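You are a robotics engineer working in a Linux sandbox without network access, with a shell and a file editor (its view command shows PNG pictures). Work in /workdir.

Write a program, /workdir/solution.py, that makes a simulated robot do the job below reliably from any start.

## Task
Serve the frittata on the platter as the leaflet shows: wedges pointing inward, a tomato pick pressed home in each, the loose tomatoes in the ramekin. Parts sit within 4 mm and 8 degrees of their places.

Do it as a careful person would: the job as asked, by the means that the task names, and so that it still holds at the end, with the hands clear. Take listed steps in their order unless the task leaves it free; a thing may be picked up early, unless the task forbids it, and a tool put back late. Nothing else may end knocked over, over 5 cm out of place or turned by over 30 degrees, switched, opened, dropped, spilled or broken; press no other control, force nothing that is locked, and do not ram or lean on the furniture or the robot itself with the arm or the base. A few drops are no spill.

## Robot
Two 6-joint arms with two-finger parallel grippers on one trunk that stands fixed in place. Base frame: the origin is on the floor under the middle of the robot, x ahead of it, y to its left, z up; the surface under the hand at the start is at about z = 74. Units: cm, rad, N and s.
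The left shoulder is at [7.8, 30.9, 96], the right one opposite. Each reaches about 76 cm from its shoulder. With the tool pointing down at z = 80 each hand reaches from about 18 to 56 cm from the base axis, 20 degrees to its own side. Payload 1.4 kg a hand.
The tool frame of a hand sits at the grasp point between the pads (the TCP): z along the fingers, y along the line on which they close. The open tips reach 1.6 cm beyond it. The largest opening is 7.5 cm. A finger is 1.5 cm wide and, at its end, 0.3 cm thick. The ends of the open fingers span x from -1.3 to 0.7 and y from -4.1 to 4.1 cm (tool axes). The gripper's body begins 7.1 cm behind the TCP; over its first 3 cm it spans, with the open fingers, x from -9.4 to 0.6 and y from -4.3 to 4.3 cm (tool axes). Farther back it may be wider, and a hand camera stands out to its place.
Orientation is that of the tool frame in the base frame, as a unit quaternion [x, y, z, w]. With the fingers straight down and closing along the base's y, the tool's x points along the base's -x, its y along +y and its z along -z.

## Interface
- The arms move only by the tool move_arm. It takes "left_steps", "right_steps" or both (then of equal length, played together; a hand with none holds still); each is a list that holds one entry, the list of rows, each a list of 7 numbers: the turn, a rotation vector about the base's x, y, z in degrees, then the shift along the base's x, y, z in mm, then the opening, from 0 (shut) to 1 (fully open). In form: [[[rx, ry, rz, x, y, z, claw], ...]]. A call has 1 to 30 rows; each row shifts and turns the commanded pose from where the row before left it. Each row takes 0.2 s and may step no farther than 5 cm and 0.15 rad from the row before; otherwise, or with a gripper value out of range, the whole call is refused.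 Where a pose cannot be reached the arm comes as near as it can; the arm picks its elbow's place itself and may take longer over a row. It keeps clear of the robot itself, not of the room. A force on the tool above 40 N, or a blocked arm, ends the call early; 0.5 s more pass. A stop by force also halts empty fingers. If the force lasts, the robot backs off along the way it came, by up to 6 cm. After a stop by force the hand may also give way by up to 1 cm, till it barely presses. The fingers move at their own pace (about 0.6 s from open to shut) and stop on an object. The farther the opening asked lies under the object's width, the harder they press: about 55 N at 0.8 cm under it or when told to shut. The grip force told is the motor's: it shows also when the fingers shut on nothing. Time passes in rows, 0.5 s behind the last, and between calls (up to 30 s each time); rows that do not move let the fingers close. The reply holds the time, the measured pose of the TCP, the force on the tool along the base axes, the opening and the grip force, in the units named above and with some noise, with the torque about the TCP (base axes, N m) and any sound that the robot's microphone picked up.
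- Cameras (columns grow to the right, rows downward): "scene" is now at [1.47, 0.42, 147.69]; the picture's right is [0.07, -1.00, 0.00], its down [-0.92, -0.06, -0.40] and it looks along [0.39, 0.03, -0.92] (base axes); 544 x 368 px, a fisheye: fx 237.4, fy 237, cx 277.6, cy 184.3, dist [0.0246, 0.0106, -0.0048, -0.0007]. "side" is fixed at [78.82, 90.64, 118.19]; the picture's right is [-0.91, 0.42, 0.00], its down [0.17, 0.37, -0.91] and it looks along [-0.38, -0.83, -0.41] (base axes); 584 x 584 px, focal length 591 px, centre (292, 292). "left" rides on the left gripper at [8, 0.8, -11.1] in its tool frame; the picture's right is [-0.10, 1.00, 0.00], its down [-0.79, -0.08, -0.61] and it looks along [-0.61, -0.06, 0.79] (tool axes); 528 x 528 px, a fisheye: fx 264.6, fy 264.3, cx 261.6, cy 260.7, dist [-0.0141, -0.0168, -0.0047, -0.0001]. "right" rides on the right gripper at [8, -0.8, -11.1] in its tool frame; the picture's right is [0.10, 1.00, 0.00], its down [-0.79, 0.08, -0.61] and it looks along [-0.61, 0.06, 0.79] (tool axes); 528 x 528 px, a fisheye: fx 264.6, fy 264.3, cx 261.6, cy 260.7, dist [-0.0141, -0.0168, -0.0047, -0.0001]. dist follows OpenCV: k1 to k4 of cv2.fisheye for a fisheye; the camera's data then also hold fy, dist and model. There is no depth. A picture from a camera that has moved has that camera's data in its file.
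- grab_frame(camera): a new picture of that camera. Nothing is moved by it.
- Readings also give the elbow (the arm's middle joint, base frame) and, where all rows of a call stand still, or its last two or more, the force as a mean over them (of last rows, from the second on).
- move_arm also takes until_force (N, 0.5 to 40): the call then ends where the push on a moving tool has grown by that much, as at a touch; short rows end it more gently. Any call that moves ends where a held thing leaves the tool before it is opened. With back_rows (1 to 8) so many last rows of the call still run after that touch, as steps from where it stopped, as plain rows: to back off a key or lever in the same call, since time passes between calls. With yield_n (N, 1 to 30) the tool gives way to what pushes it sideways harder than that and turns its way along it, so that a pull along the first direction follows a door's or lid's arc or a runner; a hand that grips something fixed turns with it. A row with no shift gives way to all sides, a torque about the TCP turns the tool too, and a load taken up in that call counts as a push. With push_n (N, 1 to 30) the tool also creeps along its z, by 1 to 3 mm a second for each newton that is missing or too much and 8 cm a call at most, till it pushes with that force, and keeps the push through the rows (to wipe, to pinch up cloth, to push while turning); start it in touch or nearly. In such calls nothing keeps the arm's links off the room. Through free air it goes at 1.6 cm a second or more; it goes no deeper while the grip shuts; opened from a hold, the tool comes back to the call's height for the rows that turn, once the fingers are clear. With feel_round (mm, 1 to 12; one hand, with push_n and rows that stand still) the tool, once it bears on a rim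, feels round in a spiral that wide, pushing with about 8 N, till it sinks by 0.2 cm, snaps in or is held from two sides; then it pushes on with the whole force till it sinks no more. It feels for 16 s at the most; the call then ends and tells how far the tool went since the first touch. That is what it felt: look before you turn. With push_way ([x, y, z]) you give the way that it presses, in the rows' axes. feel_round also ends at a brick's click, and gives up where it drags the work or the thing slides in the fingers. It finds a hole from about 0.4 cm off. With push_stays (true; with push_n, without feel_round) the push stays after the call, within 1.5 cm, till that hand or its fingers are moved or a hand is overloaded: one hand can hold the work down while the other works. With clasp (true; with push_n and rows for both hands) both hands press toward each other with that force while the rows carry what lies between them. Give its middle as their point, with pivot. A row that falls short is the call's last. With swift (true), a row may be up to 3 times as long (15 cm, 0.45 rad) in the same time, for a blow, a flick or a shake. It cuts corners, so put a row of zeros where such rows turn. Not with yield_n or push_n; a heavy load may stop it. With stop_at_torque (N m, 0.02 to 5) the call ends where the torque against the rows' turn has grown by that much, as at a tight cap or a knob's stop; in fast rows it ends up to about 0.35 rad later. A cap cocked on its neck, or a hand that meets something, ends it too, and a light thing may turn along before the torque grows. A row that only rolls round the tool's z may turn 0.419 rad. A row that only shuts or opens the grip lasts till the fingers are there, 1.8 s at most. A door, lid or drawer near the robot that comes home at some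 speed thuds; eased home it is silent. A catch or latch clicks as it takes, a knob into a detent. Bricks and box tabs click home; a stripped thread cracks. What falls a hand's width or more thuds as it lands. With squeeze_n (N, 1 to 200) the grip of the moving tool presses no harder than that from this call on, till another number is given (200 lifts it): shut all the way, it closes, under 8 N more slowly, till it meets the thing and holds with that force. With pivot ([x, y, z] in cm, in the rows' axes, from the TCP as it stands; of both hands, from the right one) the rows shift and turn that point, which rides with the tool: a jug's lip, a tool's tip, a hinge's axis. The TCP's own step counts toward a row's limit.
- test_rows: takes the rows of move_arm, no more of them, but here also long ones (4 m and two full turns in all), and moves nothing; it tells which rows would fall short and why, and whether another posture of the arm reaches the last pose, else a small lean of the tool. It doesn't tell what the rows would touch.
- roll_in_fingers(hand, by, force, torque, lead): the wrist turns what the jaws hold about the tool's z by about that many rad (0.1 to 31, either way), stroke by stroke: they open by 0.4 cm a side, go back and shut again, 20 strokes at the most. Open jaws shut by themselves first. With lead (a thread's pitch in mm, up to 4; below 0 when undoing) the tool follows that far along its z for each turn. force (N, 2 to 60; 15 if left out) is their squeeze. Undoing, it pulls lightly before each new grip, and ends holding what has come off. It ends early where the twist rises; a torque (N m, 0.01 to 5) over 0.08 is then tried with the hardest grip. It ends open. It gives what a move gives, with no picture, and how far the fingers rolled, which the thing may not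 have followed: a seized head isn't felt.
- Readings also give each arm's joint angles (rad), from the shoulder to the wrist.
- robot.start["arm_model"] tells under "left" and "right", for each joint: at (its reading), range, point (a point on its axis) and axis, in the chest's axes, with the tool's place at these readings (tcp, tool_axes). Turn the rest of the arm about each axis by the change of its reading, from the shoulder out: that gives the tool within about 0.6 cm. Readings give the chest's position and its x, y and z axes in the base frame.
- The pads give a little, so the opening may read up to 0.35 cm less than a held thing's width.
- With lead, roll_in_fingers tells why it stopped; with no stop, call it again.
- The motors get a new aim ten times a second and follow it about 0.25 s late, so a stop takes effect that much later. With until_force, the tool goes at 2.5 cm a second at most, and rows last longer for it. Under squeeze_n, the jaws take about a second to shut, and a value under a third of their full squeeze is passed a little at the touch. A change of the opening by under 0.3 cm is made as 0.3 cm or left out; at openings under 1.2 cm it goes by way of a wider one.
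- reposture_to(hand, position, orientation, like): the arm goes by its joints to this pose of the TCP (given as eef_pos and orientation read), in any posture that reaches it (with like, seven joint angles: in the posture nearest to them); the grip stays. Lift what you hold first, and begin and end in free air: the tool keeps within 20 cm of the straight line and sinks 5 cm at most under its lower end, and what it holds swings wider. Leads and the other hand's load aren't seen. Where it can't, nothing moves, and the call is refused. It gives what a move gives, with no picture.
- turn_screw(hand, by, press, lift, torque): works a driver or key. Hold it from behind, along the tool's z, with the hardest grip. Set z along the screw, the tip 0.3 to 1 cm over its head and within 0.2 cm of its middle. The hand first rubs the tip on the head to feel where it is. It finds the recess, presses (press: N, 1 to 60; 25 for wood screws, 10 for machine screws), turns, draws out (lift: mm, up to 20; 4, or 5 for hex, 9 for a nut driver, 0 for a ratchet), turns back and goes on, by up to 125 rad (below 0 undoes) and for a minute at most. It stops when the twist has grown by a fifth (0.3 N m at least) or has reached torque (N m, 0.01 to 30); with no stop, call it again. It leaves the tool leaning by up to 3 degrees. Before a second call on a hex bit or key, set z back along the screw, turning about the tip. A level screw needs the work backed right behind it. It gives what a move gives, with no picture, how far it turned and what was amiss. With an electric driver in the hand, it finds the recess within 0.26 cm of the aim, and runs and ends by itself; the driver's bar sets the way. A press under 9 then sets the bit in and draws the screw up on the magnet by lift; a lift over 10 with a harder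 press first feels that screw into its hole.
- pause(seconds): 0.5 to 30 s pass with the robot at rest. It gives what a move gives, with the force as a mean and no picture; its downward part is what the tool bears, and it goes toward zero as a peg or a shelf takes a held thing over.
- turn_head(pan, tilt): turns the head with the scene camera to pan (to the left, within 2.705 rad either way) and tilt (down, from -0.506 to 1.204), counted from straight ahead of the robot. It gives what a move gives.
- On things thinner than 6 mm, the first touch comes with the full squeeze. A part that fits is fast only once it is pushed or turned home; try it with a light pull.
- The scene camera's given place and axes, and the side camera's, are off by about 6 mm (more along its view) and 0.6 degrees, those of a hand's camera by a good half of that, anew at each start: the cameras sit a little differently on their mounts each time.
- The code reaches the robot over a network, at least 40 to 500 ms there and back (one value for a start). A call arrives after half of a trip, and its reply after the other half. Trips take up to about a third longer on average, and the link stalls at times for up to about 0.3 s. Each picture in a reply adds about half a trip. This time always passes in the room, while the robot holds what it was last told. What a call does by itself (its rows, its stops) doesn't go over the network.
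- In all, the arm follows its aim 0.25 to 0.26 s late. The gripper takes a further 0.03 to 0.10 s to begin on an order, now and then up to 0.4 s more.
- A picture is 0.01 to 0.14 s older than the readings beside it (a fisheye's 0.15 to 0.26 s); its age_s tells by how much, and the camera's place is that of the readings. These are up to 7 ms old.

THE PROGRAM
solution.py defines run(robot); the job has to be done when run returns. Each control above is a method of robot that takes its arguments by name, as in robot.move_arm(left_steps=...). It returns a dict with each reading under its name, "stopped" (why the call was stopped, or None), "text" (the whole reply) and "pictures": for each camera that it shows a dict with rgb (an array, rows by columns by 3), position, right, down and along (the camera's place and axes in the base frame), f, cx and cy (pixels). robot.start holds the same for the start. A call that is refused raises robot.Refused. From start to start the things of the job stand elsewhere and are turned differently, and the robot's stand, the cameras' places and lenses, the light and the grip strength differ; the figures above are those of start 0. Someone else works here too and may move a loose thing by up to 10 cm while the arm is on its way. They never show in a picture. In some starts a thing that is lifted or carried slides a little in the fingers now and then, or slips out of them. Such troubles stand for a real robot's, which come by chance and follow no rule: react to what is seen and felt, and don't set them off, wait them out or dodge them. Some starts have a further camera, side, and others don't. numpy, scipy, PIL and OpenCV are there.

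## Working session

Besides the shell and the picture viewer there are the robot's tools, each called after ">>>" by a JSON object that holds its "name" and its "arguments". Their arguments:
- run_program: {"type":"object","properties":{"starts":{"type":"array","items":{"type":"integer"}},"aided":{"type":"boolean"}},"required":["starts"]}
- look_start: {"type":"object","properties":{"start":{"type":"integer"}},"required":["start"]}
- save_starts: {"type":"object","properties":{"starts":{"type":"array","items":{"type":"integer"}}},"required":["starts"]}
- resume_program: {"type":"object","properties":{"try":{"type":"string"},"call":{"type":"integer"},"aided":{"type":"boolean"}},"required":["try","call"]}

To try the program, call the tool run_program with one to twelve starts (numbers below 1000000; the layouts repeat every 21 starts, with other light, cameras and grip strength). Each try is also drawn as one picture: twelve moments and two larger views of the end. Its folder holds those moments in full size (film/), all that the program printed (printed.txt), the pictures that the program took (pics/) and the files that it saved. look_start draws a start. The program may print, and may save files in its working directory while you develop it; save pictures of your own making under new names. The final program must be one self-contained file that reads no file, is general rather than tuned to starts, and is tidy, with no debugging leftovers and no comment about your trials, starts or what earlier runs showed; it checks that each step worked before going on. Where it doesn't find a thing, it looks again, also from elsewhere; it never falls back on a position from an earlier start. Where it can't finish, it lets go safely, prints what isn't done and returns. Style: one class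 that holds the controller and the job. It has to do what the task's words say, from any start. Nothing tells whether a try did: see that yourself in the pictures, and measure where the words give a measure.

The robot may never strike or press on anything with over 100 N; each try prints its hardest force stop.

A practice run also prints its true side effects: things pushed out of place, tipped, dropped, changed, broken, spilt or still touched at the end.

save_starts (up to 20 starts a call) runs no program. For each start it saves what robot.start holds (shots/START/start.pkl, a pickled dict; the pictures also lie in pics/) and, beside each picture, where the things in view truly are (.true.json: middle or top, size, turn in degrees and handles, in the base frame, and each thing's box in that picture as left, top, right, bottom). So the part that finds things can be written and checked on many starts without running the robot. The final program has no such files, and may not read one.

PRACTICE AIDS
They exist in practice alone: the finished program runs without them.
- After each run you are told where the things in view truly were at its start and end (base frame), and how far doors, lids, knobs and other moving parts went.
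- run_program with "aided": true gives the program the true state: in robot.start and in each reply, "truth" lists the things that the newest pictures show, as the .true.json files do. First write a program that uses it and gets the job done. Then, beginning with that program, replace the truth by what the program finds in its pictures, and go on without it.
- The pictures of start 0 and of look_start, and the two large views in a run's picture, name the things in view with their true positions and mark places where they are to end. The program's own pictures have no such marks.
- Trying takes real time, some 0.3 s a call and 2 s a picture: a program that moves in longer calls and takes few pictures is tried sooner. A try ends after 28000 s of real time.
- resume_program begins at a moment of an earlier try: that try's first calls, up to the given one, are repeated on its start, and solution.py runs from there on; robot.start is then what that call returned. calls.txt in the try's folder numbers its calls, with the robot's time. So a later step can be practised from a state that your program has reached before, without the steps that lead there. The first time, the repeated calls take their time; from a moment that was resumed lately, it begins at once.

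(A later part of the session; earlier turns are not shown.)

```bash
cd /workdir && cat src/b_wfind.py src/c_room.py
```

```text
# ---------------------------------------------------------------- finding things

CELL = 0.4
MAP = np.stack(np.meshgrid(np.arange(20, 90, CELL), np.arange(-64, 74, CELL), [TABLE], indexing="ij"), -1)[:, :, 0]
COUNTS = {"platter": 1, "board": 1, "holder": 1, "tray": 1, "ramekin": 1, "tomato": 4, "wedge": 6, "pick": 6}
FIXTURES = ("platter", "board", "holder", "tray")
# The heights above the table at which the origin of a thing lies when it rests flat.
RESTS = {"ramekin": (0, FLOOR), "tomato": (1.19, 1.19 + FLOOR, 1.59 + FLOOR), "pick": (1.19,), "wedge": (1.3, 1.3 + FLOOR, 2.5)}
LEAST_MATCH = {"wedge": 0.72, "tomato": 0.7, "ramekin": 0.65}
ON_ITS_SIDE = about(0, np.pi / 2) @ about(2, deg(15.6))
YAWS = about(2, deg(np.arange(0, 360, 10)))
# How a kind is searched for: the levels at which the views are merged, the heights of its origin, its rotations.
SEARCHES = {
    "platter": ((1.0,), (0,), YAWS[:1]), "ramekin": ((1.0, 2.6), (0,), YAWS[:1]), "board": ((1.1,), (0,), YAWS[:18]),
    "holder": ((2.3,), (0,), YAWS[:18]), "tray": ((0.5,), (0,), YAWS[:18]),
    "tomato": ((1.2, 2.0, 2.8, 3.6), (1.2, 2.0, 2.8), YAWS[:1]),
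    "wedge": ((0.7, 1.9, 3.1, 4.3), (1.3, 2.5), np.concatenate([YAWS, YAWS @ ON_ITS_SIDE])),
}


def tie(thing, tilt, yaw, aside, height, anchor=None):
    """Says how well the pose of a thing is known."""
    thing.anchor = thing.pose if anchor is None else anchor
    thing.hold = np.diag(np.array([tilt, tilt, yaw, aside, aside, height]) ** -2.0)
    return thing


def make_thing(kind, frame):
    thing = Record(kind=kind, pose=frame, match=0.0, shown=0, due=0, home=False, tries=0, laid_aside=False)
    return tie(thing, *{"wedge": (0.2, 0.3, 2, 0.8), "pick": (0.3, 0.3, 2, 0.8), "tomato": (0.01, 0.01, 2, 0.8),
                        "ramekin": (0.03, 0.01, 2, 0.4)}.get(kind, (0.002, 0.2, 3, 0.02)))


def let_rest(thing):
    """Ties a thing to the surface under it if it seems to lie flat on it."""
    rests = TABLE + np.array(RESTS.get(thing.kind, [0]))
    rest = rests[np.argmin(np.abs(rests - thing.pose[2, 3]))]
    round_thing = thing.kind in ("tomato", "pick")
    if abs(rest - thing.pose[2, 3]) < 0.22 and (round_thing or thing.pose[2, 2] > np.cos(deg(4))):
        level = rot(thing.pose) if round_thing else about(2, heading(thing.pose[:3, 0]))
        return tie(thing, 0.3 if round_thing else 0.003, 0.3, 2, 0.03, pose(level, [*thing.pose[:2, 3], rest]))
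    return tie(thing, 0.3, 0.3, 2, 0.8)


def table_colour(views):
    """The colour of the table in one camera; most of the near half of the map is bare."""
    colours = []
    for view in views:
        pixels, seen = in_sight(view, MAP[5:105:3, 50:290:3])
        colours.append(sample(view.colour, pixels[seen]))
    return np.median(np.concatenate(colours), 0)


def shares(views, points, tint, blockers=()):
    """The share of the views that show a tint at each point; near and steep views count most."""
    total, weights = 0, 1e-4
    for view in views:
        pixels, seen = in_sight(view, points, blockers)
        away, colour = points - pos(view.eye), sample(view.colour, pixels) - view.arm.table
        weight = seen * (np.abs(away[..., 2]) + 2) / norm(away) ** 2
        total, weights = total + weight * np.interp(colour @ TINTS[tint], RAMPS[tint], (0, 1)), weights + weight
    return total / weights


def likely_poses(layers, kind, rotations, heights):
    """Poses at which a shape fills a volume of shares, with little around it: clusters of rivals, best first."""
    part = SHAPES[kind][0]
    steps = CELL * np.arange(-int(part.size / CELL) - 4, int(part.size / CELL) + 5)
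    patch = np.stack(np.meshgrid(steps, steps, [0], indexing="ij"), -1)[:, :, 0]
    frames, scores = [], []
    for rotation, height in itertools.product(rotations, heights):
        local = np.array([patch + (level - height) * UP for level in layers]) @ rotation
        depth = (local @ part.planes[:, :3].T + part.planes[:, 3]).max(-1)
        inside, around = (depth < 0) & (depth > -3), (depth > 0.2) & (depth < 1.3)
        around &= (np.array(list(layers)) > height + (part.points @ rotation[2]).min())[:, None, None]
        if inside.any():
            kernels = inside / inside.sum() - 0.8 * around / around.sum()
            scores.append(sum(cv2.filter2D(share, -1, kernel, borderType=cv2.BORDER_CONSTANT) for share, kernel in zip(layers.values(), kernels)))
            frames.append(pose(rotation, height * UP))
    scores, frames = np.array(scores), np.array(frames)
    best = scores.max(0)
    tops = np.argwhere((best == ndimage.maximum_filter(best, 7)) & (best > 0.1))
    clusters = []
    for i, j in sorted(tops, key=lambda top: -best[tuple(top)]):
        window = np.s_[max(i - 5, 0):i + 6, max(j - 5, 0):j + 6]
        local = scores[:, window[0], window[1]].reshape(len(frames), -1)
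        rivals = []
        for k in np.argsort(-local.max(1)):
            frame = shifted(frames[k], MAP[window].reshape(-1, 3)[local[k].argmax()])
            if local[k].max() < 0.75 * best[i, j] or len(rivals) == 4:
                break
            if all(norm(twist_to(frame, rival) * [2, 2, 2, 0.6, 0.6, 1]) > 1 for rival in rivals):
                rivals.append(frame)
        clusters.append(rivals)
    return clusters


def pick_through(views, centre, blockers=()):
    """The pose of a pick with its tomato here that best explains the green around it, and how green that is."""
    yaw, rise = grid(deg(np.arange(0, 360, 10)), deg([-90, -65, -40, -15, 10, 35, 60, 90]))
    frames = pose(about(2, yaw) @ about(1, np.pi / 2 - rise), centre)
    slices = apply(frames, np.vstack([ring(1.1, -1.55, 12), ring(0.5, -1.8, 4)]))
    green = shares(views, slices, "green", [*blockers, (SHAPES["tomato"][0], frames[0])]).mean(-1)
    return frames[green.argmax()], green.max()


def fitted(views, kind, frames, others):
    """The thing that fits the views best, from these first guesses at its pose."""
    rivals = []
    for frame in frames:
        rivals.append(make_thing(kind, frame))
        if kind in FIXTURES:
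            adjust(views, rivals[-1:], (6, 4), others, reach=24)
        adjust(views, rivals[-1:], (4, 2, 1.2), others, reach=6)
        if rivals[-1].match > 0.8:
            break
    return max(rivals, key=lambda thing: thing.match * thing.shown ** 0.25)


def candidates(views, kind):
    """Clusters of poses at which the views suggest a thing of this kind."""
    levels, heights, rotations = SEARCHES[kind]
    layers = {level: shares(views, MAP + level * UP, SHAPES[kind][0].tint).astype(np.float32) for level in levels}
    return likely_poses(layers, kind, rotations, heights)


def find_things(views, known):
    """The things in the views that are not among the known ones."""
    things = list(known)
    for kinds in (("ramekin",), ("wedge",), ("board",), ("holder",), ("tray",), ("tomato", "pick")):
        clusters = candidates(views, kinds[0]) if any(missing(things, kind) for kind in kinds) else []
        for rivals in clusters[:40]:
            if any(missing(things, kind) for kind in kinds) and not taken(things, kinds[0], rivals[0]):
                thing = fitted(views, kinds[0], rivals, things)
                if "pick" in kinds:
                    frame, green = pick_through(views, pos(thing.pose), parts_of(things))
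                    thing = fitted(views, "pick", [frame], things) if green > 0.35 else thing
                if missing(things, thing.kind) and plausible(views, thing, things):
                    things.append(let_rest(thing))
    return things[len(known):]


def missing(things, kind):
    return COUNTS[kind] - sum(thing.kind == kind for thing in things)


def taken(things, kind, frame):
    """Whether a thing of this kind would lie in one of the things."""
    middle = apply(frame, [SHAPES[kind][0].middle])
    return any(distance_to(thing, middle)[0] < (0.9 if kind in ("tomato", "pick") else 0.2) or
               (thing.kind == kind and norm(pos(thing.pose) - pos(frame)) < 0.6 * SHAPES[kind][0].size) for thing in things)


def plausible(views, thing, others):
    """Whether a fitted thing lies on the edges, is filled with its tint and has a place of its own."""
    part = SHAPES[thing.kind][0]
    inner = apply(thing.pose, part.middle + 0.75 * (part.points - part.middle))
    filled = shares(views, inner, part.tint, parts_of(others)).mean() if thing.kind in ("wedge", "tomato") else 1
    return (thing.match > LEAST_MATCH.get(thing.kind, 0.5) and thing.shown > 20 and filled > 0.55
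            and -0.5 < apply(thing.pose, part.points)[:, 2].min() - TABLE < 4 and not taken(others, thing.kind, thing.pose))


def align_ribs(views, platter, others, span=31):
    """Turns the model of the platter onto its ribs, which show as light strips between dark lines."""
    turns = deg(np.arange(-span, span + 0.1, 0.5))
    rib, radius = grid(np.arange(6) * SECTOR, np.arange(6.0, 13.5))
    tops, aside = radius[:, None] * polar(turns[:, None] + rib) + 1.2 * UP, 0.4 * polar(turns[:, None] + rib + np.pi / 2)
    contrast = 0
    for view in views:
        pixels, seen = in_sight(view, apply(platter.pose, np.array([tops, tops + aside, tops - aside])), parts_of(others))
        middle, left, right = sample(view.colour, pixels)[..., 2]
        contrast += (np.clip(2 * np.minimum(middle - left, middle - right), -0.1, 0.4) * seen.all(0)).sum(1)
    (found,), (strength,) = peaks(contrast[None], turns)
    if strength > 2:
        platter.pose = platter.pose @ pose(about(2, found), np.zeros(3))


def hole_depth(views, wedge, others):
    """How much darker than its surroundings the spot of the hole is on the wedge's top; 0 if no view shows it."""
    spots = HOLE + np.vstack([[0, 0, 0], ring(0.13, 0, 6)])[:, None] + np.vstack([[0, 0, 0], ring(0.55, 0, 8)])
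    total, weights = 0, 0.02
    for view in views:
        pixels, seen = in_sight(view, apply(wedge.pose, spots), parts_of(others))
        light, away = sample(view.colour, pixels)[..., 2], pos(view.eye) - apply(wedge.pose, HOLE)
        weight = seen.all() * max(unit(away) @ wedge.pose[:3, 2] - 0.25, 0) * (20 / norm(away)) ** 2
        total, weights = total + weight * (np.percentile(light[:, 1:], 25, axis=1) - light[:, 0]).max(), weights + weight
    return total / weights


def among(thing, things):
    return any(thing is other for other in things)


def but(things, *left_out):
    return [thing for thing in things if not among(thing, left_out)]


def hold_still(thing, loose):
    """Ties a thing to its pose, so that a single view moves it across the line of sight but not along it."""
    if loose:
        return let_rest(thing)
    return tie(thing, 0.001, 0.01, 0.1, 0.01) if thing.kind in FIXTURES else tie(thing, 0.02, 0.02, 0.1, 0.1)


def make_out(views, things, arms):
    """Adds what the views show to the things; the better the things are known, the better the arms' flaws are."""
    if missing(things, "platter"):
        for rivals in candidates(views, "platter")[:1]:
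            things.append(make_thing("platter", rivals[0]))
    adjust(views, things[:1], (6, 4, 2.5, 1.5), things[1:], reach=30, arms=arms)
    for _ in range(4):
        new = find_things(views, things)
        things += new
        rough = [thing for thing in things if thing.kind in FIXTURES[1:]]
        for widths in (2, 1.2, 1), (1,):
            adjust(views, [let_rest(thing) for thing in but(things, *rough)], widths, rough, arms=arms)
        adjust(views, rough, (3, 2, 1.2), but(things, *rough), reach=6)
        if not new or not any(missing(things, kind) for kind in COUNTS):
            break


def still_there(views, things):
    """Those of the things that the views show where they were."""
    for thing in things:
        adjust(views, [hold_still(thing, not thing.home)], (3, 1.5), but(things, thing), reach=6)
    return [thing for thing in things if thing.match > 0.45 or thing.due < 60]


# ---------------------------------------------------------------- obstacles

TALL = 30.0
BODY_MIDDLE, BODY_HALF = np.array([0.0, 0.0, 80.0]), np.array([18.0, 46.5, 9.0])


def unknown_heights():
    """What is taken for granted before the survey: the room above the middle of the table is free."""
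    return np.where((MAP[..., 0] > 72) | (MAP[..., 1] < -43.5), TALL, 8.0)


def strangeness(view, things):
    """For each pixel, from 0 to 1: how unlike wood its colour is, and the same with dark patches counted in."""
    yellow, red, light = np.moveaxis(view.colour - view.arm.table, -1, 0)
    coloured = np.max([-yellow / 0.14, -red / 0.07, (yellow - np.maximum(red, 0)) / 0.2, red / 0.35], 0)
    dark = cv2.morphologyEx(light, cv2.MORPH_BLACKHAT, np.ones((35, 35))) / 0.4
    known = np.zeros(light.shape, np.uint8)
    for part, frame in parts_of(things):
        cv2.fillPoly(known, [np.int32(project(view, apply(frame, outline(part, apply(inverse(frame), pos(view.eye)))[0])))], 1)
    return np.clip(2 * np.dstack([coloured, np.maximum(coloured, dark)]) - 1.3, 0, 1) * (1 - cv2.dilate(known, np.ones((5, 5))))[..., None]


def map_heights(views, things):
    """The height of whatever else stands on the table: up to where many views see bare wood through it."""
    heights, left = np.zeros(MAP.shape[:2] + (2,)), np.ones(MAP.shape[:2], bool)
    for part, frame in parts_of(things):
        corners = (apply(frame, part.points) - MAP[0, 0])[:, 1::-1] / CELL
        left &= cv2.fillConvexPoly(np.zeros(left.shape), cv2.convexHull(np.int32(corners.round())), 1) == 0
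    left = np.dstack([ndimage.binary_erosion(left, iterations=2, border_value=1)] * 2)
    blockers = parts_of(thing for thing in things if thing.kind in ("ramekin", "wedge"))
    images = [strangeness(view, things) for view in views]
    for level in np.r_[0.8:8:0.8, 9:TALL:2]:
        cells = left[..., 1].copy()
        points, covered, total, weights = MAP[cells] + level * UP, 0, 0, 1e-4
        for view, image in zip(views, images):
            pixels, seen = in_sight(view, points, blockers)
            weight = (seen / norm(points - pos(view.eye)))[:, None]
            total, weights = total + weight * sample(image, pixels), weights + weight
            covered += in_sight(view, points)[1][:, None]
        left[cells] &= np.where(covered > 1, total > 0.6 * weights, unknown_heights()[cells][:, None] > level)
        left = ndimage.binary_opening(left, np.ones((2, 2, 1)))
        heights[left] = level + (0.8 if level < 8 else 2)
    # The robot's own body shows behind the map's near edge. What is merely dark and flat is a shadow.
    heights[:10] = heights[10]
    return np.where(heights[..., 1] > 3.5, heights[..., 1], heights[..., 0])


def distance_field(heights):
    """The distance to the nearest obstacle, up to 7 cm, in layers above the table."""
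    flat = np.array([cv2.distanceTransform((heights <= z).astype(np.uint8), cv2.DIST_L2, 5) for z in np.arange(0, TALL, CELL)])
    flat = np.clip((flat - 1) * CELL, -CELL, 7)
    field = flat.copy()
    for i in range(1, int(7 / CELL)):
        field[i:] = np.minimum(field[i:], np.hypot(flat[:-i], (i - 0.5) * CELL))
    return np.moveaxis(field, 0, -1)


def room_around(scene, points):
    """The distance from points to the mapped obstacles, the robot's body, the things and the table.

    The table's top is known best of all, so it counts as a little farther off than it is.
    """
    flat = points.reshape(-1, 3)
    room = ndimage.map_coordinates(scene.field, ((flat - MAP[0, 0]) / CELL).T, order=1, mode="nearest")
    room = np.minimum(room, np.maximum(2 * (flat[:, 2] - TABLE) + 0.1, -1))
    room = np.minimum(room, (np.abs(flat - BODY_MIDDLE) - BODY_HALF).max(1) - 1.5)
    low = np.flatnonzero(flat[:, 2] < TABLE + 11)
    for thing in scene.things:
        span = max(norm(part.middle) + part.size for part in SHAPES[thing.kind]) + 4
        near = low[norm(flat[low] - pos(thing.pose)) < span]
        room[near] = np.minimum(room[near], distance_to(thing, flat[near]))
    return room.reshape(points.shape[:-1])


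def clearance(scene, arm, q, gap, load=None):
    """For each posture, the least room around the hand, the links and the points of a load, given in the tool's frame."""
    tools, (links, radii) = tool_pose(arm, q), link_spheres(arm, q)
    points, radii = [hand_points(tools, gap), links], np.r_[HAND[:, 3], radii]
    if load is not None:
        points, radii = points + [apply(tools, load)], np.r_[radii, np.zeros(len(load))]
    return (room_around(scene, np.concatenate(points, -2)) - radii).min(-1)


def arms_apart(arm, q, other, other_q):
    (mine, my_radii), (theirs, their_radii) = arm_spheres(arm, q), arm_spheres(other, other_q)
    return (norm(mine[..., :, None, :] - theirs[..., None, :, :]) - my_radii[:, None] - their_radii).min((-1, -2))
```

```bash
cd /workdir && sed -n 345,366p src/a_geometry.py; cat src/d_plan.py
```

```text
    return np.concatenate([links, apply(tool_pose(arm, q), hand)], -2), np.r_[radii, 5, 7.5, 5, 4]


def distance_to(thing, points):
    """Signed distance from points to a thing, good up to a few cm."""
    local = apply(inverse(thing.pose), points)
    if thing.kind in SECTIONS:
        flat, out = np.c_[norm(local[:, :2]), local[:, 2]], []
        for r0, z0, r1, z1, thick in SECTIONS[thing.kind]:
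            offset, span = flat - [r0, z0], np.array([r1 - r0, z1 - z0])
            out.append(norm(offset - np.outer(np.clip(offset @ span / (span @ span), 0, 1), span)) - thick)
        if thing.kind == "platter":
            aside = flat[:, 0] * np.sin(wrap(heading(local), SECTOR))
            out.append(norm(np.c_[aside, flat[:, 0] - np.clip(flat[:, 0], 4, 14), np.maximum(flat[:, 1] - 0.95, 0)]) - 0.25)
        return np.min(out, 0)
    return np.min([norm(local - part.middle) - part.radius if part.radius
                   else (local @ part.planes[:, :3].T + part.planes[:, 3]).max(1) for part in SHAPES[thing.kind]], 0)


def parts_of(things):
    return [(part, thing.pose) for thing in things for part in SHAPES[thing.kind]]



# ---------------------------------------------------------------- planning

HOVER = 4.5
PAD = np.array([0.05, 0.0, 1.0])
FINGERTIP = np.array([0.2, 0.0, 1.3])
TILTS = deg(np.r_[-45:30:7.5, 30:66:4])
FLIPS = np.array([0, np.pi])


def strain(arm, q):
    """What speaks against postures for coming near a joint's stop; infinite beyond it."""
    room = joint_room(arm, q)
    return np.where(room < 0, np.inf, 12 * np.maximum(0.25 - room, 0) ** 2)


def crowding(room):
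    return np.where(room < 0.05, np.inf, 6 * np.maximum(0.8 - room, 0) ** 2)


def entry_strain(arm, tools):
    return strain(arm, joint_angles(arm, tools)) + 0.3 * strain(arm, joint_angles(arm, shifted(tools, HOVER * UP)))


def entry_room(scene, arm, tools, gaps):
    """The least room around the hand on its way down to these poses."""
    return np.min([clearance(scene, arm, joint_angles(arm, shifted(tools, height * UP)), gaps) + 0.15 * height
                   for height in (0, 1, 2.5)], 0)


def without(scene, *things):
    return Record(things=but(scene.things, *things), field=scene.field)


def cheapest(costs, surcharge, patience=2000):
    """The index and the total of the best choice, where the surcharge is too slow to be reckoned for all."""
    order = np.argsort(costs)[:min(np.isfinite(costs).sum(), patience)]
    best, least = None, np.inf
    for first in range(0, len(order), 100):
        chunk = order[first:first + 100]
        if costs[chunk[0]] >= least - 0.05:
            break
        totals = costs[chunk] + surcharge(chunk)
        if totals.min() < least:
            best, least = chunk[totals.argmin()], totals.min()
    return best, least


def on_its_side(thing):
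    return thing.kind == "wedge" and abs(thing.pose[2, 2]) < 0.6


def tip_angle(held):
    """How far a held pick's tip points from the fingers' way toward the camera."""
    return np.arctan2(-held[..., 0, 2], -held[..., 2, 2])


def pinches_slice(held):
    """Whether fingers that close on a pick's tomato would meet the slice under it first."""
    x, y, z = np.moveaxis(apply(held, ring(1.33, -1.28, 24)), -1, 0)
    front, back = (np.interp(-z, -FINGER[:, 0], FINGER[:, i]) for i in (1, 2))
    return ((np.abs(y) > 1.1) & (z < 1.7) & (x < front + 0.1) & (x > back - 0.1)).any(-1)


def grasps(thing):
    """Poses of the tool that take hold of a thing, the openings to come with, and what speaks against each."""
    at, banks = pos(thing.pose), deg(np.arange(-32, 33, 8))
    if thing.kind == "ramekin":
        around, flip, skew, bank, tilt = grid(deg(np.arange(0, 360, 15)), FLIPS, deg([-30, -15, 0, 15, 30]), 2 * banks[2:-2], TILTS)
        seats = pose(about(2, around) @ about(0, deg(-15)), at + 3.8 * polar(around + np.pi / 2) + 2.2 * UP)
        gaps, costs = np.full(len(tilt), 2.6), (skew / 0.3) ** 2 + (bank / 0.25) ** 2
    elif on_its_side(thing):
        flip, skew, bank, tilt = grid(FLIPS, deg([-12, 0, 12]), banks[1:-1], TILTS)
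        seats = pose(about(2, heading(thing.pose[:3, 2]) + np.pi / 2), apply(thing.pose, [1.6, 0, 0]))
        gaps, costs = np.full(len(tilt), 4.4), (skew / 0.25) ** 2 + (bank / 0.22) ** 2
    elif thing.kind == "wedge":
        along, rise, spare, flip, skew, bank, tilt = grid([0.4, 1.4, 2.6], [0, 0.4], [1.3, 2.2], FLIPS, deg([-12, 0, 12]), banks[1:-1], TILTS)
        seats = thing.pose @ pose(np.eye(3), np.c_[along, 0 * along, rise - 0.1])
        gaps, costs = 3.3 + 0.56 * along + spare, (skew / 0.25) ** 2 + (bank / 0.22) ** 2 + 0.3 * (along - 1.4) ** 2 + rise
    elif thing.kind == "tomato":
        rise, gaps, flip, skew, bank, tilt = grid([0, 0.2, 0.35], [3.1, 3.9], FLIPS, deg(np.arange(-90, 90, 10)), banks, TILTS)
        seats, costs = pose(np.eye(3), at + rise[:, None] * UP), (bank / 0.4) ** 2 + (rise / 0.25) ** 2
    else:
        along, rise, narrow, flip, skew, bank, tilt = grid([0, 0.3, -2.9], [0, 0.25], [0, 0.8], FLIPS, deg(np.arange(-40, 41, 10)), banks, TILTS)
        seats = pose(about(2, heading(thing.pose[:3, 2])), at + np.outer(along, thing.pose[:3, 2]) + rise[:, None] * UP)
        gaps, costs = np.where(along < 0, 2.3, 4.0) - narrow, (bank / 0.4) ** 2 + (rise / 0.25) ** 2 + np.where(along < 0, 6, along)
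    tools = seats @ placed(tool_rotation(flip + skew, bank, tilt), PAD, np.zeros(3))
    if thing.kind == "pick":
        held = inverse(tools) @ thing.pose
        costs = costs + np.where(along < 0, (held[:, 1, 2] / 0.4) ** 2, (held[:, 1, 2] / 0.25) ** 2 + 2 * pinches_slice(held))
    return Record(tools=tools, gaps=gaps, costs=costs + 0.5 * (tilt - 0.25) ** 2)


def plan_grasp(scene, arm, thing, places=None):
    """The best grasp from which the thing can go to one of the places; with none given, a pick is to be pivoted."""
    options = grasps(thing)
    costs = options.costs + entry_strain(arm, options.tools)
    able = np.isfinite(costs)
    tools, gaps, costs = options.tools[able], options.gaps[able], costs[able]
    holds, ends = inverse(thing.pose) @ tools, tools.copy()
    if places:
        onward = np.full(len(tools), np.inf)
        for frame, cost in zip(places.frames, places.costs):
            totals = cost + strain(arm, joint_angles(arm, frame @ holds))
            ends[totals < onward], onward = frame @ holds[totals < onward], np.minimum(onward, totals)
        costs = costs + onward
    elif thing.kind == "pick":
        held = inverse(holds)
        costs[(tip_angle(held) < deg(40)) | (np.abs(held[:, 1, 2]) > 0.3) | (norm(pos(held) - PAD) > 0.6)] = np.inf

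    def surcharge(k):
        after = crowding(entry_room(without(scene, thing), arm, ends[k], gaps[k]) + 0.1) if places else 0
        return crowding(entry_room(scene, arm, tools[k], gaps[k])) + after

    best, cost = cheapest(costs, surcharge)
    return None if best is None else Record(arm=arm, thing=thing, tool=tools[best], gap=gaps[best], cost=cost)


def plan_release(scene, arm, places):
    """The best of the places for what the hand holds, and how wide to open there."""
    choice, spare = grid(np.arange(len(places.frames)), [1.8, 1.2, 0.7])
    tools = places.frames[choice] @ inverse(arm.held)
    costs = places.costs[choice] + entry_strain(arm, tools) + 0.5 * (1.8 - spare) ** 2
    best, cost = cheapest(costs, lambda k: crowding(entry_room(scene, arm, tools[k], arm.gap + spare[k]) + 0.1))
    return None if best is None else Record(frame=places.frames[choice[best]], gap=arm.gap + spare[best], cost=cost)


def on_platter(platter, angle, radius, height):
    return platter.pose @ pose(about(2, angle), radius * polar(angle) + height * UP)


def slots(platter):
    return on_platter(platter, (np.arange(6) + 0.5) * SECTOR, WEDGE_PLACE, FLOOR + 1.3)


def ramekin_places(platter):
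    return Record(frames=on_platter(platter, deg(np.arange(0.0, 360, 10)), 0, FLOOR), costs=np.zeros(36))


def tomato_places(arm, platter, ramekin, tomatoes):
    """Places in the ramekin beside the tomatoes there: the leaflet's square, from the far side, and as low as can be."""
    angle, drop = grid(deg(np.arange(0, 360, 15)), [0.1, 0.5, 0.9, 1.3, 1.8])
    spots = pos(ramekin.pose) + 1.75 * polar(angle + heading(platter.pose[:3, 0])) + (1.58 + drop[:, None]) * UP
    costs = 0.6 * drop ** 2 + 2 * np.sin(2 * angle) ** 2 - 0.15 * (norm(spots[:, :2] - arm.base[:2]) - norm(pos(ramekin.pose)[:2] - arm.base[:2]))
    for tomato in tomatoes:
        away = spots - pos(tomato.pose)
        costs += np.where(norm(away) < 2.4, np.inf, 4 * np.maximum(2.5 - norm(away[:, :2]), 0) ** 2)
    spot, yaw, bank, tilt = grid(np.flatnonzero(np.isfinite(costs)), deg(np.arange(-60, 61, 20)), deg([-15, 0, 15]), deg(np.arange(10, 46, 7)))
    rotations = tool_rotation(heading(pos(ramekin.pose) - arm.base) + yaw, bank, tilt)
    return Record(frames=pose(rotations @ rot(arm.held), spots[spot]), costs=costs[spot] + bank ** 2)


def levelled(thing):
    """The rotation nearest to the thing's in which it lies at rest."""
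    axis = thing.pose[:3, 2]
    if thing.kind == "pick":
        return turn_between(axis, polar(heading(axis)) - 0.08 * UP) @ rot(thing.pose)
    if on_its_side(thing):
        faces = SHAPES["wedge"][0].planes[:, :3] @ rot(thing.pose).T
        return turn_between(faces[faces[:, 2].argmin()], -UP) @ rot(thing.pose)
    return turn_between(axis, UP * np.sign(axis[2])) @ rot(thing.pose)


def spare_places(scene, arm, user, thing):
    """Free places on the table where an arm can lay a thing so that it is handy for the arm that is to use it."""
    x, y = grid(np.arange(27, 50, 2.0), np.arange(-36, 46, 2.0))
    spots, scene = np.c_[x, y, TABLE + 0 * x], without(scene, thing)
    room = room_around(scene, spots[:, None] + np.vstack([ring(0, 2, 1), ring(2.8, 2, 8), ring(5.5, 2, 16)])).min(1)
    costs = np.where(room < 1.5, np.inf, 0.5 * (4.1 - room) ** 2) + 0.02 * norm(spots - pos(thing.pose))
    for base in (arm.base, user.base):
        costs += (np.maximum(np.abs(norm(spots[:, :2] - base[:2]) - 38) - 4, 0) / 4) ** 2
    for platter in (other for other in scene.things if other.kind == "platter"):
        costs += (np.maximum(25 - norm(spots - pos(platter.pose)), 0) / 2) ** 2
    best = np.argsort(costs)[:9:4]
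    spot, yaw, askew = grid(best, deg(np.arange(0, 360, 15)), [0, 1])
    rotations = about(2, yaw) @ np.array([levelled(thing), rot(thing.pose)])[askew]
    points = np.vstack([part.points for part in SHAPES[thing.kind]])
    frames = pose(rotations, spots[spot] + (0.03 - (rotations[:, 2] @ points.T).min(1))[:, None] * UP)
    # Wedges are best taken from behind, picks from beyond their tip.
    axis = {"wedge": -rotations[:, :, 0], "pick": rotations[:, :, 2]}.get(thing.kind)
    off = 0 if axis is None else wrap(heading(axis) - heading(spots[spot] - user.base))
    return Record(frames=frames, costs=costs[spot] - costs[best[0]] + 2 * off ** 2 + 8 * askew)


def plan_shove(scene, arm, wedge):
    """A push with the shut fingertips that topples a wedge off its side, or swings its tip round to where it can be taken."""
    if on_its_side(wedge):
        up = np.sign(wedge.pose[2, 1])
        after = wedge.pose @ pose(about(0, up * np.pi / 2), [0, -1.0 * up, -3.1])
        pushes = [([2.6, 1.3 * up, 3.0], [2.6, 1.3 * up, -2.2], pose(about(2, heading(after[:3, 0])), pos(after)))]
    else:
        pushes = [([-2.6, 2.6 * side, 0.1], [-2.6, -2.8 * side, 0.1], wedge.pose @ placed(about(2, side * deg(35)), [2.7, 0, 0], [2.7, 0, 0]))
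                  for side in (1, -1)]
    yaw, bank, tilt = grid(heading(pos(wedge.pose) - arm.base) + deg(np.arange(-90, 91, 15)), deg([-30, -15, 0, 15, 30]), TILTS)
    plans = []
    for start, end, after in pushes:
        starts, ends = (placed(tool_rotation(yaw, bank, tilt), FINGERTIP, apply(wedge.pose, point)) for point in (start, end))
        off = wrap(heading(after[:3, 0]) - heading(pos(after) - arm.base), np.pi)
        costs = entry_strain(arm, starts) + entry_strain(arm, ends) + bank ** 2 + 0.5 * tilt ** 2 + 2 * off ** 2
        best, cost = cheapest(costs, lambda k: crowding(entry_room(scene, arm, starts[k], 0.0))
                              + crowding(entry_room(without(scene, wedge), arm, ends[k], 0.0)))
        if best is not None:
            plans.append(Record(start=starts[best], end=ends[best], after=after, cost=cost))
    return min(plans, key=lambda plan: plan.cost, default=None)


def turning(platter, goal, angle, steps):
    """Poses of the platter on its way to a place, turning by an angle."""
    return pose(about(2, steps * angle) @ rot(platter.pose), pos(platter.pose) + np.outer(steps, goal - pos(platter.pose)))


RIM_GAP = 2.2


def rim_grips(scene, arm, platter, frames):
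    """The best pinches on the rim with which the hand can follow the platter through these poses."""
    around, flip, lean, tilt = grid(deg(np.arange(0, 360, 3)), FLIPS, deg([10, 20, 30]), deg(np.arange(-40, 41, 10)))
    seats = pose(about(2, around - np.pi / 2) @ about(0, -lean), 14.2 * polar(around) + 1.2 * UP)
    grips = seats @ placed(tool_rotation(flip, 0 * flip, tilt), FINGERTIP, np.zeros(3))
    costs = np.max([entry_strain(arm, frame @ grips) for frame in frames], 0) + 3 * (lean - 0.45) ** 2 + tilt ** 2
    order = np.argsort(costs)[:min(np.isfinite(costs).sum(), 900)]
    grips, costs = grips[order], costs[order]
    aside = without(scene, platter, *(thing for thing in scene.things if thing.home))
    rooms = [entry_room(scene, arm, frames[0] @ grips, RIM_GAP)] + [entry_room(aside, arm, frame @ grips, RIM_GAP) for frame in frames[1:]]
    costs = costs + crowding(np.min(rooms, 0) + 0.15)
    order = np.argsort(costs)[:min(np.isfinite(costs).sum(), 120)]
    return grips[order], costs[order]


def plan_turn(scene, arms, platter, frames):
    """A pinch on the rim for each hand, in the platter's frame: far apart, and clear of each other."""
    (lefts, left_costs), (rights, right_costs) = (rim_grips(scene, arm, platter, frames) for arm in arms)
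    i, j = grid(np.arange(len(lefts)), np.arange(len(rights)))
    costs = left_costs[i] + right_costs[j] + (np.maximum(26 - norm(pos(lefts[i]) - pos(rights[j])), 0) / 7) ** 2

    def surcharge(k):
        left, right = joint_angles(arms[0], frames[:, None] @ lefts[i[k]]), joint_angles(arms[1], frames[:, None] @ rights[j[k]])
        return crowding(arms_apart(arms[0], left, arms[1], right).min(0) - 2.5)

    best, _ = cheapest(costs, surcharge, 15000)
    return None if best is None else [lefts[i[best]], rights[j[best]]]


PEG = np.array([0.1, 0.0, 0.7])
PEG_RADIUS = 3.1
# A pick is turned in the fingers until its tip leans by this much from their way.
TIP_ANGLE = deg(30)


def peg_poses(tool, held, rotation, angles, back=0.0):
    """Poses of the helping hand whose shut fingertips lie across the stick of a held pick at these angles."""
    offsets = PEG_RADIUS * np.stack([np.sin(angles), np.full(len(angles), -held[1, 2]), np.cos(angles)], -1)
    return placed(rotation, PEG + back * UP, apply(tool, pos(held) + offsets))


def plan_pivot(scene, arm, helper):
    """Where the two hands meet to turn a pick: the holding hand's pose and the helping hand's rotation."""
    spots = np.stack(grid(np.arange(34, 45, 2), np.arange(-16, 1, 2), TABLE + np.arange(8, 15)), -1)
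    yaw = heading(spots - helper.base)
    tools = placed(tool_rotation(yaw + np.pi / 2, 0 * yaw, deg(10) + 0 * yaw), PAD, spots)
    rotations = about(2, yaw) @ about(1, deg(-65)) @ about(2, -np.pi / 2) @ DOWNWARD
    pegs = joint_angles(helper, np.array([peg_poses(tool, arm.held, rotation, deg([150, 90, 30])) for tool, rotation in zip(tools, rotations)]))
    q = joint_angles(arm, tools)
    costs = strain(arm, q) + strain(helper, pegs).max(1) + 0.15 * spots[:, 2] + 0.004 * norm(spots[:, :2] - [41, -6]) ** 2
    swept = PAD + np.vstack([ring(4, 0, 12)[:, [0, 2, 1]]])
    best, _ = cheapest(costs, lambda k: crowding(np.minimum(clearance(scene, arm, q[k], arm.gap, swept),
                                                            clearance(scene, helper, pegs[k], 0.0).min(1)) - 1.5))
    if best is None:
        raise RuntimeError("no room to turn the pick")
    return tools[best], rotations[best]


def pick_places(wedge, held):
    """Poses of a held pick that stands pressed home in a wedge."""
    upright = turn_between(held[:3, 2], UP) @ rot(held)
    return Record(frames=pose(about(2, deg(np.arange(0, 360, 6))) @ upright, apply(wedge.pose, PICK_SEAT)), costs=np.zeros(60))


def load_points(arm):
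    """The corners of what the hand holds, in the tool's frame."""
    if arm.load:
        return apply(arm.held, np.vstack([part.points[::1 + len(part.points) // 20] for part in SHAPES[arm.load.kind]]))
    return None


def detours(arm, start, goal):
    """Lists of postures that end at the goal: the direct way first, then higher ones and ones nearer to the robot."""
    def lifted(q, up, back):
        return joint_angles(arm, shifted(tool_pose(arm, q), up * UP - back * polar(q[0])))

    yield [goal]
    for up, back in ((3, 0), (6, 0), (6, 6), (12, 4), (16, 14)):
        yield [lifted((start + goal) / 2, up, back), goal]
        yield [lifted(start, up, back), lifted(goal, up, back), goal]
        yield [lifted(start, up, back), lifted((start + goal) / 2, up + 3, back + 8), lifted(goal, up, back), goal]


def viewpoint(scene, arm, point, earlier=(), wanted=UP, distances=(6, 10)):
    """A posture from which the hand's camera looks at a point, from another side than the earlier views did."""
    yaw, bank, tilt, aside, ahead = grid(heading(point - arm.base) + deg(np.arange(-100, 101, 20)), deg([-30, -15, 0, 15, 30]),
                                         deg(np.arange(-30, 46, 15)), [2.5, 7], distances)
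    tools = placed(tool_rotation(yaw, bank, tilt), np.c_[aside, 0 * aside, ahead], point)
    q, sights = joint_angles(arm, tools), unit(pos(tools @ arm.seat) - point)
    costs = 4 * (1 - sights @ wanted) + 0.3 * np.abs(q - arm.reading).max(1) + 0.05 * ahead + strain(arm, q)
    for view in earlier:
        costs += 3 * np.exp(-(norm(sights - unit(pos(view.eye) - point)) / 0.45) ** 2)
    best, _ = cheapest(costs, lambda k: crowding(clearance(scene, arm, q[k], FULL_GAP, load_points(arm)) - 1.2))
    if best is None:
        raise RuntimeError("no place to look from")
    return q[best]


def in_place(things, platter, thing, tolerance):
    """Whether a thing is where the leaflet shows it."""
    served = [other for other in things if other.home]
    if thing.kind == "tomato":
        spots = [apply(inverse(other.pose), pos(thing.pose)) for other in served if other.kind == "ramekin"]
        return any(norm(spot[:2]) < 2.8 and spot[2] < 2.6 for spot in spots)
    if thing.kind == "pick":
        return any(norm(apply(other.pose, PICK_SEAT) - pos(thing.pose)) < 0.5 for other in served if other.kind == "wedge") and thing.pose[2, 2] > 0.9
    places = slots(platter) if thing.kind == "wedge" else ramekin_places(platter).frames
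    errors = np.array([twist_to(place, thing.pose) for place in places])
    return bool(((norm(errors[:, 3:5]) < tolerance) & (np.abs(errors[:, 5]) < 0.4) & (norm(errors[:, :3]) < deg(6))).any())


def over_platter(platter, thing):
    points = np.vstack([apply(thing.pose, part.points) for part in SHAPES[thing.kind]])
    return distance_to(platter, points).min() < 0.4 or norm(points[:, :2] - platter.pose[:2, 3]).min() < 14
```

```bash
cd /workdir && cat src/e_motion.py src/f_look.py
```

```text
# ---------------------------------------------------------------- the controller and the job

HOME = {"left": pose(DOWNWARD, [29, 36, 97]), "right": pose(DOWNWARD, [29, -29, 97])}
# Postures of the survey: the TCP's place, then yaw, bank and tilt in degrees.
SURVEY = {
    "right": [(33, -33, 100, 15, -10, 35), (40, -9, 90, 15, 40, 45), (44, 2, 89, -25, -5, 40), (33, -22, 88, -40, 0, 0),
              (57, -27, 89, 0, -10, 30), (59, -31, 89, 5, -5, 20), (55, -11, 88, 75, 10, 40), (33, 1, 89, 70, -10, 15),
              (48, -33, 91, 70, -10, -25), (48, -22, 87, 110, 0, -20), (33, -34, 88, 50, -10, -15)],
    "left": [(37, 46, 92, 10, 5, 10), (42, 8, 88, 0, -15, 45), (42, 9, 89, 65, 0, -20), (38, 18, 87, 40, 0, -25),
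             (57, 20, 90, -20, -35, 30), (54, 40, 98, 0, -5, 25), (49, 42, 93, -25, -20, 30), (30, 46, 92, 0, -30, 35),
             (41, 22, 89, -75, 40, 45), (54, 40, 90, -80, 15, -25), (48, -1, 95, -90, 20, 10)],
}
ORDER = ("ramekin", "tomato", "wedge", "pick")
# The directions from the platter's middle in which the left arm lays wedges and the right arm sets picks.
WEDGE_BEARING, PICK_BEARING = deg(150.0), deg(210.0)
PATIENCE = 8
SQUEEZES = {"ramekin": 20, "tomato": 3, "wedge": 3, "pick": 3}


def survey_poses(arm):
    return [pose(tool_rotation(*deg(row[3:])), row[:3]) for row in SURVEY[arm.name]]


class FrittataServer:
    """Drives both arms and does the job. A step that goes wrong raises RuntimeError and is tried anew."""

    def __init__(self, robot):
        self.robot, self.reply = robot, robot.start
        self.left, self.right = self.arms = [read_arm(robot.start, hand) for hand in HANDS]
        for arm in self.arms:
            arm.command = read_angles(arm, self.read_pose(arm))
            arm.seat = inverse(self.read_pose(arm)) @ camera_pose(robot.start["pictures"][arm.name])
            arm.way, arm.claw, arm.load, arm.held, arm.grip = np.zeros(6), 1.0, None, None, 0.0
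            arm.lag, arm.lag_doubt = np.r_[LAG_MEAN.ravel(), np.zeros(6)], np.diag(np.r_[LAG_SPREAD, 2, 2, 2, 6, 6, 6] ** 2)
        self.take(robot.start)
        self.scene = Record(things=[], field=distance_field(unknown_heights()))
        self.platter, self.origin, self.lost = None, None, []
        self.troubled, self.failures = False, Counter()

    # ------------------------------------------------------------ readings and commands

    def read_pose(self, arm):
        return pose(Rotation.from_quat(self.reply[arm.name + "_orientation"]).as_matrix(), self.reply[arm.name + "_eef_pos"])

    def take(self, reply):
        self.reply = reply
        for arm in self.arms:
            arm.reading, arm.gap = read_angles(arm, self.read_pose(arm)), reply[arm.name + "_finger_gap"]

    def other(self, arm):
        return self.right if arm is self.left else self.left

    def send(self, arms, commands, still=1, **options):
        """Plays a list of commanded joint angles for each arm; tells whether all of it ran."""
        paths = [np.clip([arm.command, *path], np.maximum(arm.low, [-9, -9, 0.05, -9, -9, -9]) + 0.005,
                         arm.high - 0.005) for arm, path in zip(arms, commands)]
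        coarse = [tool_pose(arm, path) for arm, path in zip(arms, paths)]
        times = []
        for i in range(len(paths[0]) - 1):
            twists = np.array([twist_to(poses[i], poses[i + 1]) for poses in coarse])
            count = int(max(norm(twists[:, :3]).max() / 0.125, norm(twists[:, 3:]).max() / 4)) + 1
            times += list(i + np.arange(1, count + 1) / count)
        rows = {}
        for arm, path in zip(arms, paths):
            fine = np.stack([np.interp(times, np.arange(len(path)), joint) for joint in path.T], -1)
            poses = tool_pose(arm, np.vstack([arm.command, fine]))
            steps = [twist_to(a, b) for a, b in zip(poses, poses[1:])] + [np.zeros(6)] * still
            rows[arm.name + "_steps"] = [np.r_[np.degrees(s[:3]), 10 * s[3:], arm.claw].tolist() for s in steps]
            arm.command = path[-1] if times else arm.command
        for first in range(0, len(times) + still, 30):
            self.take(self.robot.move_arm(**{key: [value[first:first + 30]] for key, value in rows.items()}, **options))
            if self.reply["stopped"] or "out of reach" in self.reply["text"]:
                self.lose_track(arms)
                return False
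        return True

    def lose_track(self, arms):
        """After a stop the robot counts its rows from where the hand is."""
        for arm in self.arms if self.reply["stopped"] else arms:
            arm.command = arm.reading
            arm.lag[24:] = 0
            arm.lag_doubt[24:], arm.lag_doubt[:, 24:] = 0, 0
            arm.lag_doubt[24:, 24:] = np.diag([2, 2, 2, 6, 6, 6]) ** 2 * (1 if self.reply["stopped"] else 25)

    def follow(self, arms, paths, touching=False, **options):
        """Leads the arms through true joint angles, with commands that allow for their flaws and their friction."""
        commands, ways = [], []
        for arm, path in zip(arms, paths):
            at, way, steps = true_angles(arm), np.zeros(6), []
            idle = arm.command - arm.reading - lag_terms(arm, arm.reading, way) @ arm.lag / 1e3
            for goal in path:
                moving = np.abs(goal - at) > 0.001
                way, at = np.where(moving, np.sign(goal - at), way), np.where(moving, goal, at)
                reading = at
                for _ in range(2):
                    reading = reading + at - true_angles(arm, reading, np.where(way, way, arm.way))
                steps.append(reading + lag_terms(arm, reading, way) @ arm.lag / 1e3 + np.where(way, 0, idle))
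            commands.append(steps)
            ways.append(way)
        arrived = self.send(arms, commands, **options)
        for arm, way in zip(arms, ways):
            arm.way = np.where(way, way, arm.way)
            if arrived and not touching and way.any():
                self.learn_lag(arm, way)
        if not arrived:
            raise RuntimeError(self.reply["stopped"] or "a pose was out of reach")

    @staticmethod
    def learn_lag(arm, way):
        """A Kalman step on how far the joints that moved trail their command."""
        terms = lag_terms(arm, arm.reading, way)[way != 0]
        surprise = (arm.command - arm.reading)[way != 0] * 1e3 - terms @ arm.lag
        arm.lag_doubt[24:, 24:] += np.diag([0.02] * 3 + [0.3] * 3)
        spread = terms @ arm.lag_doubt @ terms.T + 6 * np.eye(len(terms))
        if surprise @ np.linalg.solve(spread, surprise) > 60:
            arm.lag_doubt[24:, 24:] += np.diag([20] * 3 + [50] * 3) ** 2
            spread = terms @ arm.lag_doubt @ terms.T + 6 * np.eye(len(terms))
        gain = arm.lag_doubt @ terms.T @ np.linalg.inv(spread)
        arm.lag += gain @ surprise
        arm.lag_doubt -= gain @ terms @ arm.lag_doubt

    def fingers(self, arms, gap, squeeze=20):
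        for arm in arms:
            arm.claw = min(gap / FULL_GAP, 1.0)
        for _ in range(1 if gap else 2):
            self.send(arms, [[] for _ in arms], squeeze_n=squeeze)

    def relax(self, arms):
        """Takes the push out of arms that were sent farther than they got."""
        self.send(arms, [[arm.reading + lag_terms(arm, arm.reading, np.zeros(6)) @ arm.lag / 1e3] for arm in arms])

    # ------------------------------------------------------------ moves

    def swing(self, arm, *stations):
        """Goes through postures by the joints."""
        arm.slack = np.zeros(6)
        path, pace = [true_angles(arm)], 0.06 if arm.load else 0.09
        for station in stations:
            start = path[-1]
            path += [start + t * (station - start) for t in eased(int(4 + np.abs(station - start).max() / pace))]
        self.follow([arm], [path[1:]])

    def line(self, arm, goal, pace=1.2, **options):
        """Leads the tool straight to a pose."""
        start = true_pose(arm)
        twist = twist_to(start, goal)
        count = int(2 + max(norm(twist[3:]) / pace, norm(twist[:3]) / 0.06))
        self.follow([arm], [joint_angles(arm, np.array([nudged(start, t * twist) for t in eased(count)]))], **options)

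    def settle(self, arm, goal, tolerance=0.12, point=PAD, tries=4, **options):
        """Brings a point of the tool to where it is in this pose; returns what it still lacks."""
        for _ in range(tries):
            lack = apply(goal, point) - apply(true_pose(arm), point)
            if norm(lack) < tolerance:
                return lack
            self.line(arm, goal, **options)
        return apply(goal, point) - apply(true_pose(arm), point)

    def descend(self, arm, goal, height=1.6):
        self.settle(arm, shifted(goal, height * UP), 0.2, tries=2)
        self.settle(arm, goal, tries=3)

    def rise(self, arm, height=HOVER):
        self.line(arm, shifted(true_pose(arm), height * UP), touching=True)

    def hover(self, arm, goal):
        self.travel(arm, joint_angles(arm, shifted(goal, HOVER * UP)))

    def travel(self, arm, goal):
        """Goes to a posture by the first of several ways that keeps clear of everything."""
        start, other, load = true_angles(arm), self.other(arm), load_points(arm)
        gap = arm.gap if arm.load else arm.claw * FULL_GAP
        needed = min(1.5, clearance(self.scene, arm, np.array([start, goal]), gap, load).min() - 0.15)
        for stations in detours(arm, start, goal):
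            path = np.vstack([np.linspace(a, b, int(3 + np.abs(b - a).max() / 0.03)) for a, b in zip([start] + stations, stations)])
            if clearance(self.scene, arm, path, gap, load).min() >= needed and joint_room(arm, path).min() > -0.15:
                if arms_apart(arm, path, other, true_angles(other)).min() < min(2, arms_apart(arm, start, other, true_angles(other)) - 0.5):
                    self.park(other)
                return self.swing(arm, *stations)
        raise RuntimeError("no free way for the %s arm" % arm.name)

    def park(self, arm):
        if norm(pos(true_pose(arm)) - pos(HOME[arm.name])) > 3:
            self.travel(arm, joint_angles(arm, HOME[arm.name]))

    # ------------------------------------------------------------ looking

    def all(self, *kinds, home=None):
        return [thing for thing in self.scene.things if thing.kind in kinds and home in (None, thing.home)]

    def look(self, arm):
        return make_view(self.robot.grab_frame(camera=arm.name)["pictures"][arm.name], arm, self.other(arm))

    def survey(self):
        """Looks over the whole table, finds the things, maps all else and calibrates the arms."""
        views, things = [], self.scene.things
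        for arm in self.arms:
            if things:
                self.park(arm)
            self.swing(arm, joint_angles(arm, HOME[arm.name]))
        for shift in (0, 3, -3)[:1 if things else 3]:
            for arm in self.arms:
                for tool in survey_poses(arm):
                    self.swing(arm, joint_angles(arm, shifted(tool, [-abs(shift), shift, abs(shift)])))
                    views.append(self.look(arm))
                self.swing(arm, joint_angles(arm, HOME[arm.name]))
                arm.table = table_colour([view for view in views if view.arm is arm])
            things[:] = still_there(views, things)
            make_out(views, things, self.arms)
            if not any(missing(things, kind) for kind in COUNTS):
                break
        for arm in self.arms:
            arm.flaw_mean, arm.flaw_hold = arm.flaws, 1e6 * np.diag(FLAW_SPREAD ** -2)
        if not self.all("platter"):
            raise RuntimeError("the platter was not found")
        self.platter, self.lost = self.all("platter")[0], []
        align_ribs(views, self.platter, but(things, self.platter))
        self.scene.field = distance_field(map_heights(views, things))
        return views

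    def lose(self, thing):
        self.scene.things = but(self.scene.things, thing)
        self.lost.append(thing)

    def seek(self, thing):
        """Looks for a lost thing around its last place, and then over the whole table."""
        point, views = np.r_[thing.pose[:2, 3], TABLE + 1], []
        arm = min(self.arms, key=lambda arm: norm(point - arm.base))
        for count in range(5 if thing.kind != "platter" else 0):
            self.travel(arm, viewpoint(self.scene, arm, point, views, distances=(8, 12) if count < 3 else (14, 18)))
            views.append(self.look(arm))
            if count in (2, 4):
                self.scene.things += find_things(views, self.scene.things)
                if not missing(self.scene.things, thing.kind):
                    return
        self.survey()

    def move_platter(self, frame):
        for thing in self.all(*COUNTS, home=True):
            thing.pose = frame @ inverse(self.platter.pose) @ thing.pose
        self.platter.pose = frame

    def observe(self, arm, focus=(), loose=(), reach=30):
        """Takes a picture where the hand is, and fits what it holds, the things in focus and the hand's own place to it."""
        view, others = self.look(arm), []
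        if arm.load:
            arm.load.pose = view.tool @ arm.held
            adjust([view], [tie(arm.load, 0.08, 0.08, 0.15, 0.15)], (6, 3, 1.5), reach=16)
            arm.held, others = inverse(view.tool) @ arm.load.pose, [arm.load]
        self.refit([view], focus, loose, others, reach)
        arm.slack = view.slack
        return view

    def refit(self, views, focus=(), loose=(), others=(), reach=30):
        """Fits the things in focus anew, of which the loose ones may be a little off; those around them are landmarks."""
        things = self.scene.things
        near = [thing for thing in things if among(thing, focus) or any(
            norm(pos(thing.pose) - pos(view.tool)) < 14 + 1.5 * SHAPES[thing.kind][0].size for view in views)]
        before = [thing.pose for thing in near]
        for thing in loose:
            adjust(views, [let_rest(thing)], (5, 2.5), [*others, *but(things, thing)], reach)
        adjust(views, [hold_still(thing, among(thing, loose)) for thing in near], (4, 2, 1.2), [*others, *but(things, *near)],
               arms=[arm for arm in self.arms if any(view.arm is arm for view in views)])
        if among(self.platter, focus):
            align_ribs(views, self.platter, [*others, *but(things, self.platter)], 12 if among(self.platter, loose) else 3)
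        after = [thing.pose for thing in near]
        for thing, frame in zip(near, before):
            thing.pose = frame
        for thing, frame in sorted(zip(near, after), key=lambda pair: pair[0] is not self.platter):
            if among(thing, focus) and thing.due > 20:
                if thing.match < 0.45:
                    self.lose(thing)
                    raise RuntimeError("the %s is not where it was" % thing.kind)
                if thing is self.platter:
                    self.move_platter(frame)
                thing.pose = frame

    def inspect(self, arm, thing, count=2):
        """Looks at a thing from several sides and fits its pose anew."""
        views = []
        for _ in range(count):
            self.travel(arm, viewpoint(self.scene, arm, pos(thing.pose), views))
            views.append(self.look(arm))
        self.refit(views, [thing], [thing])
        return views
```

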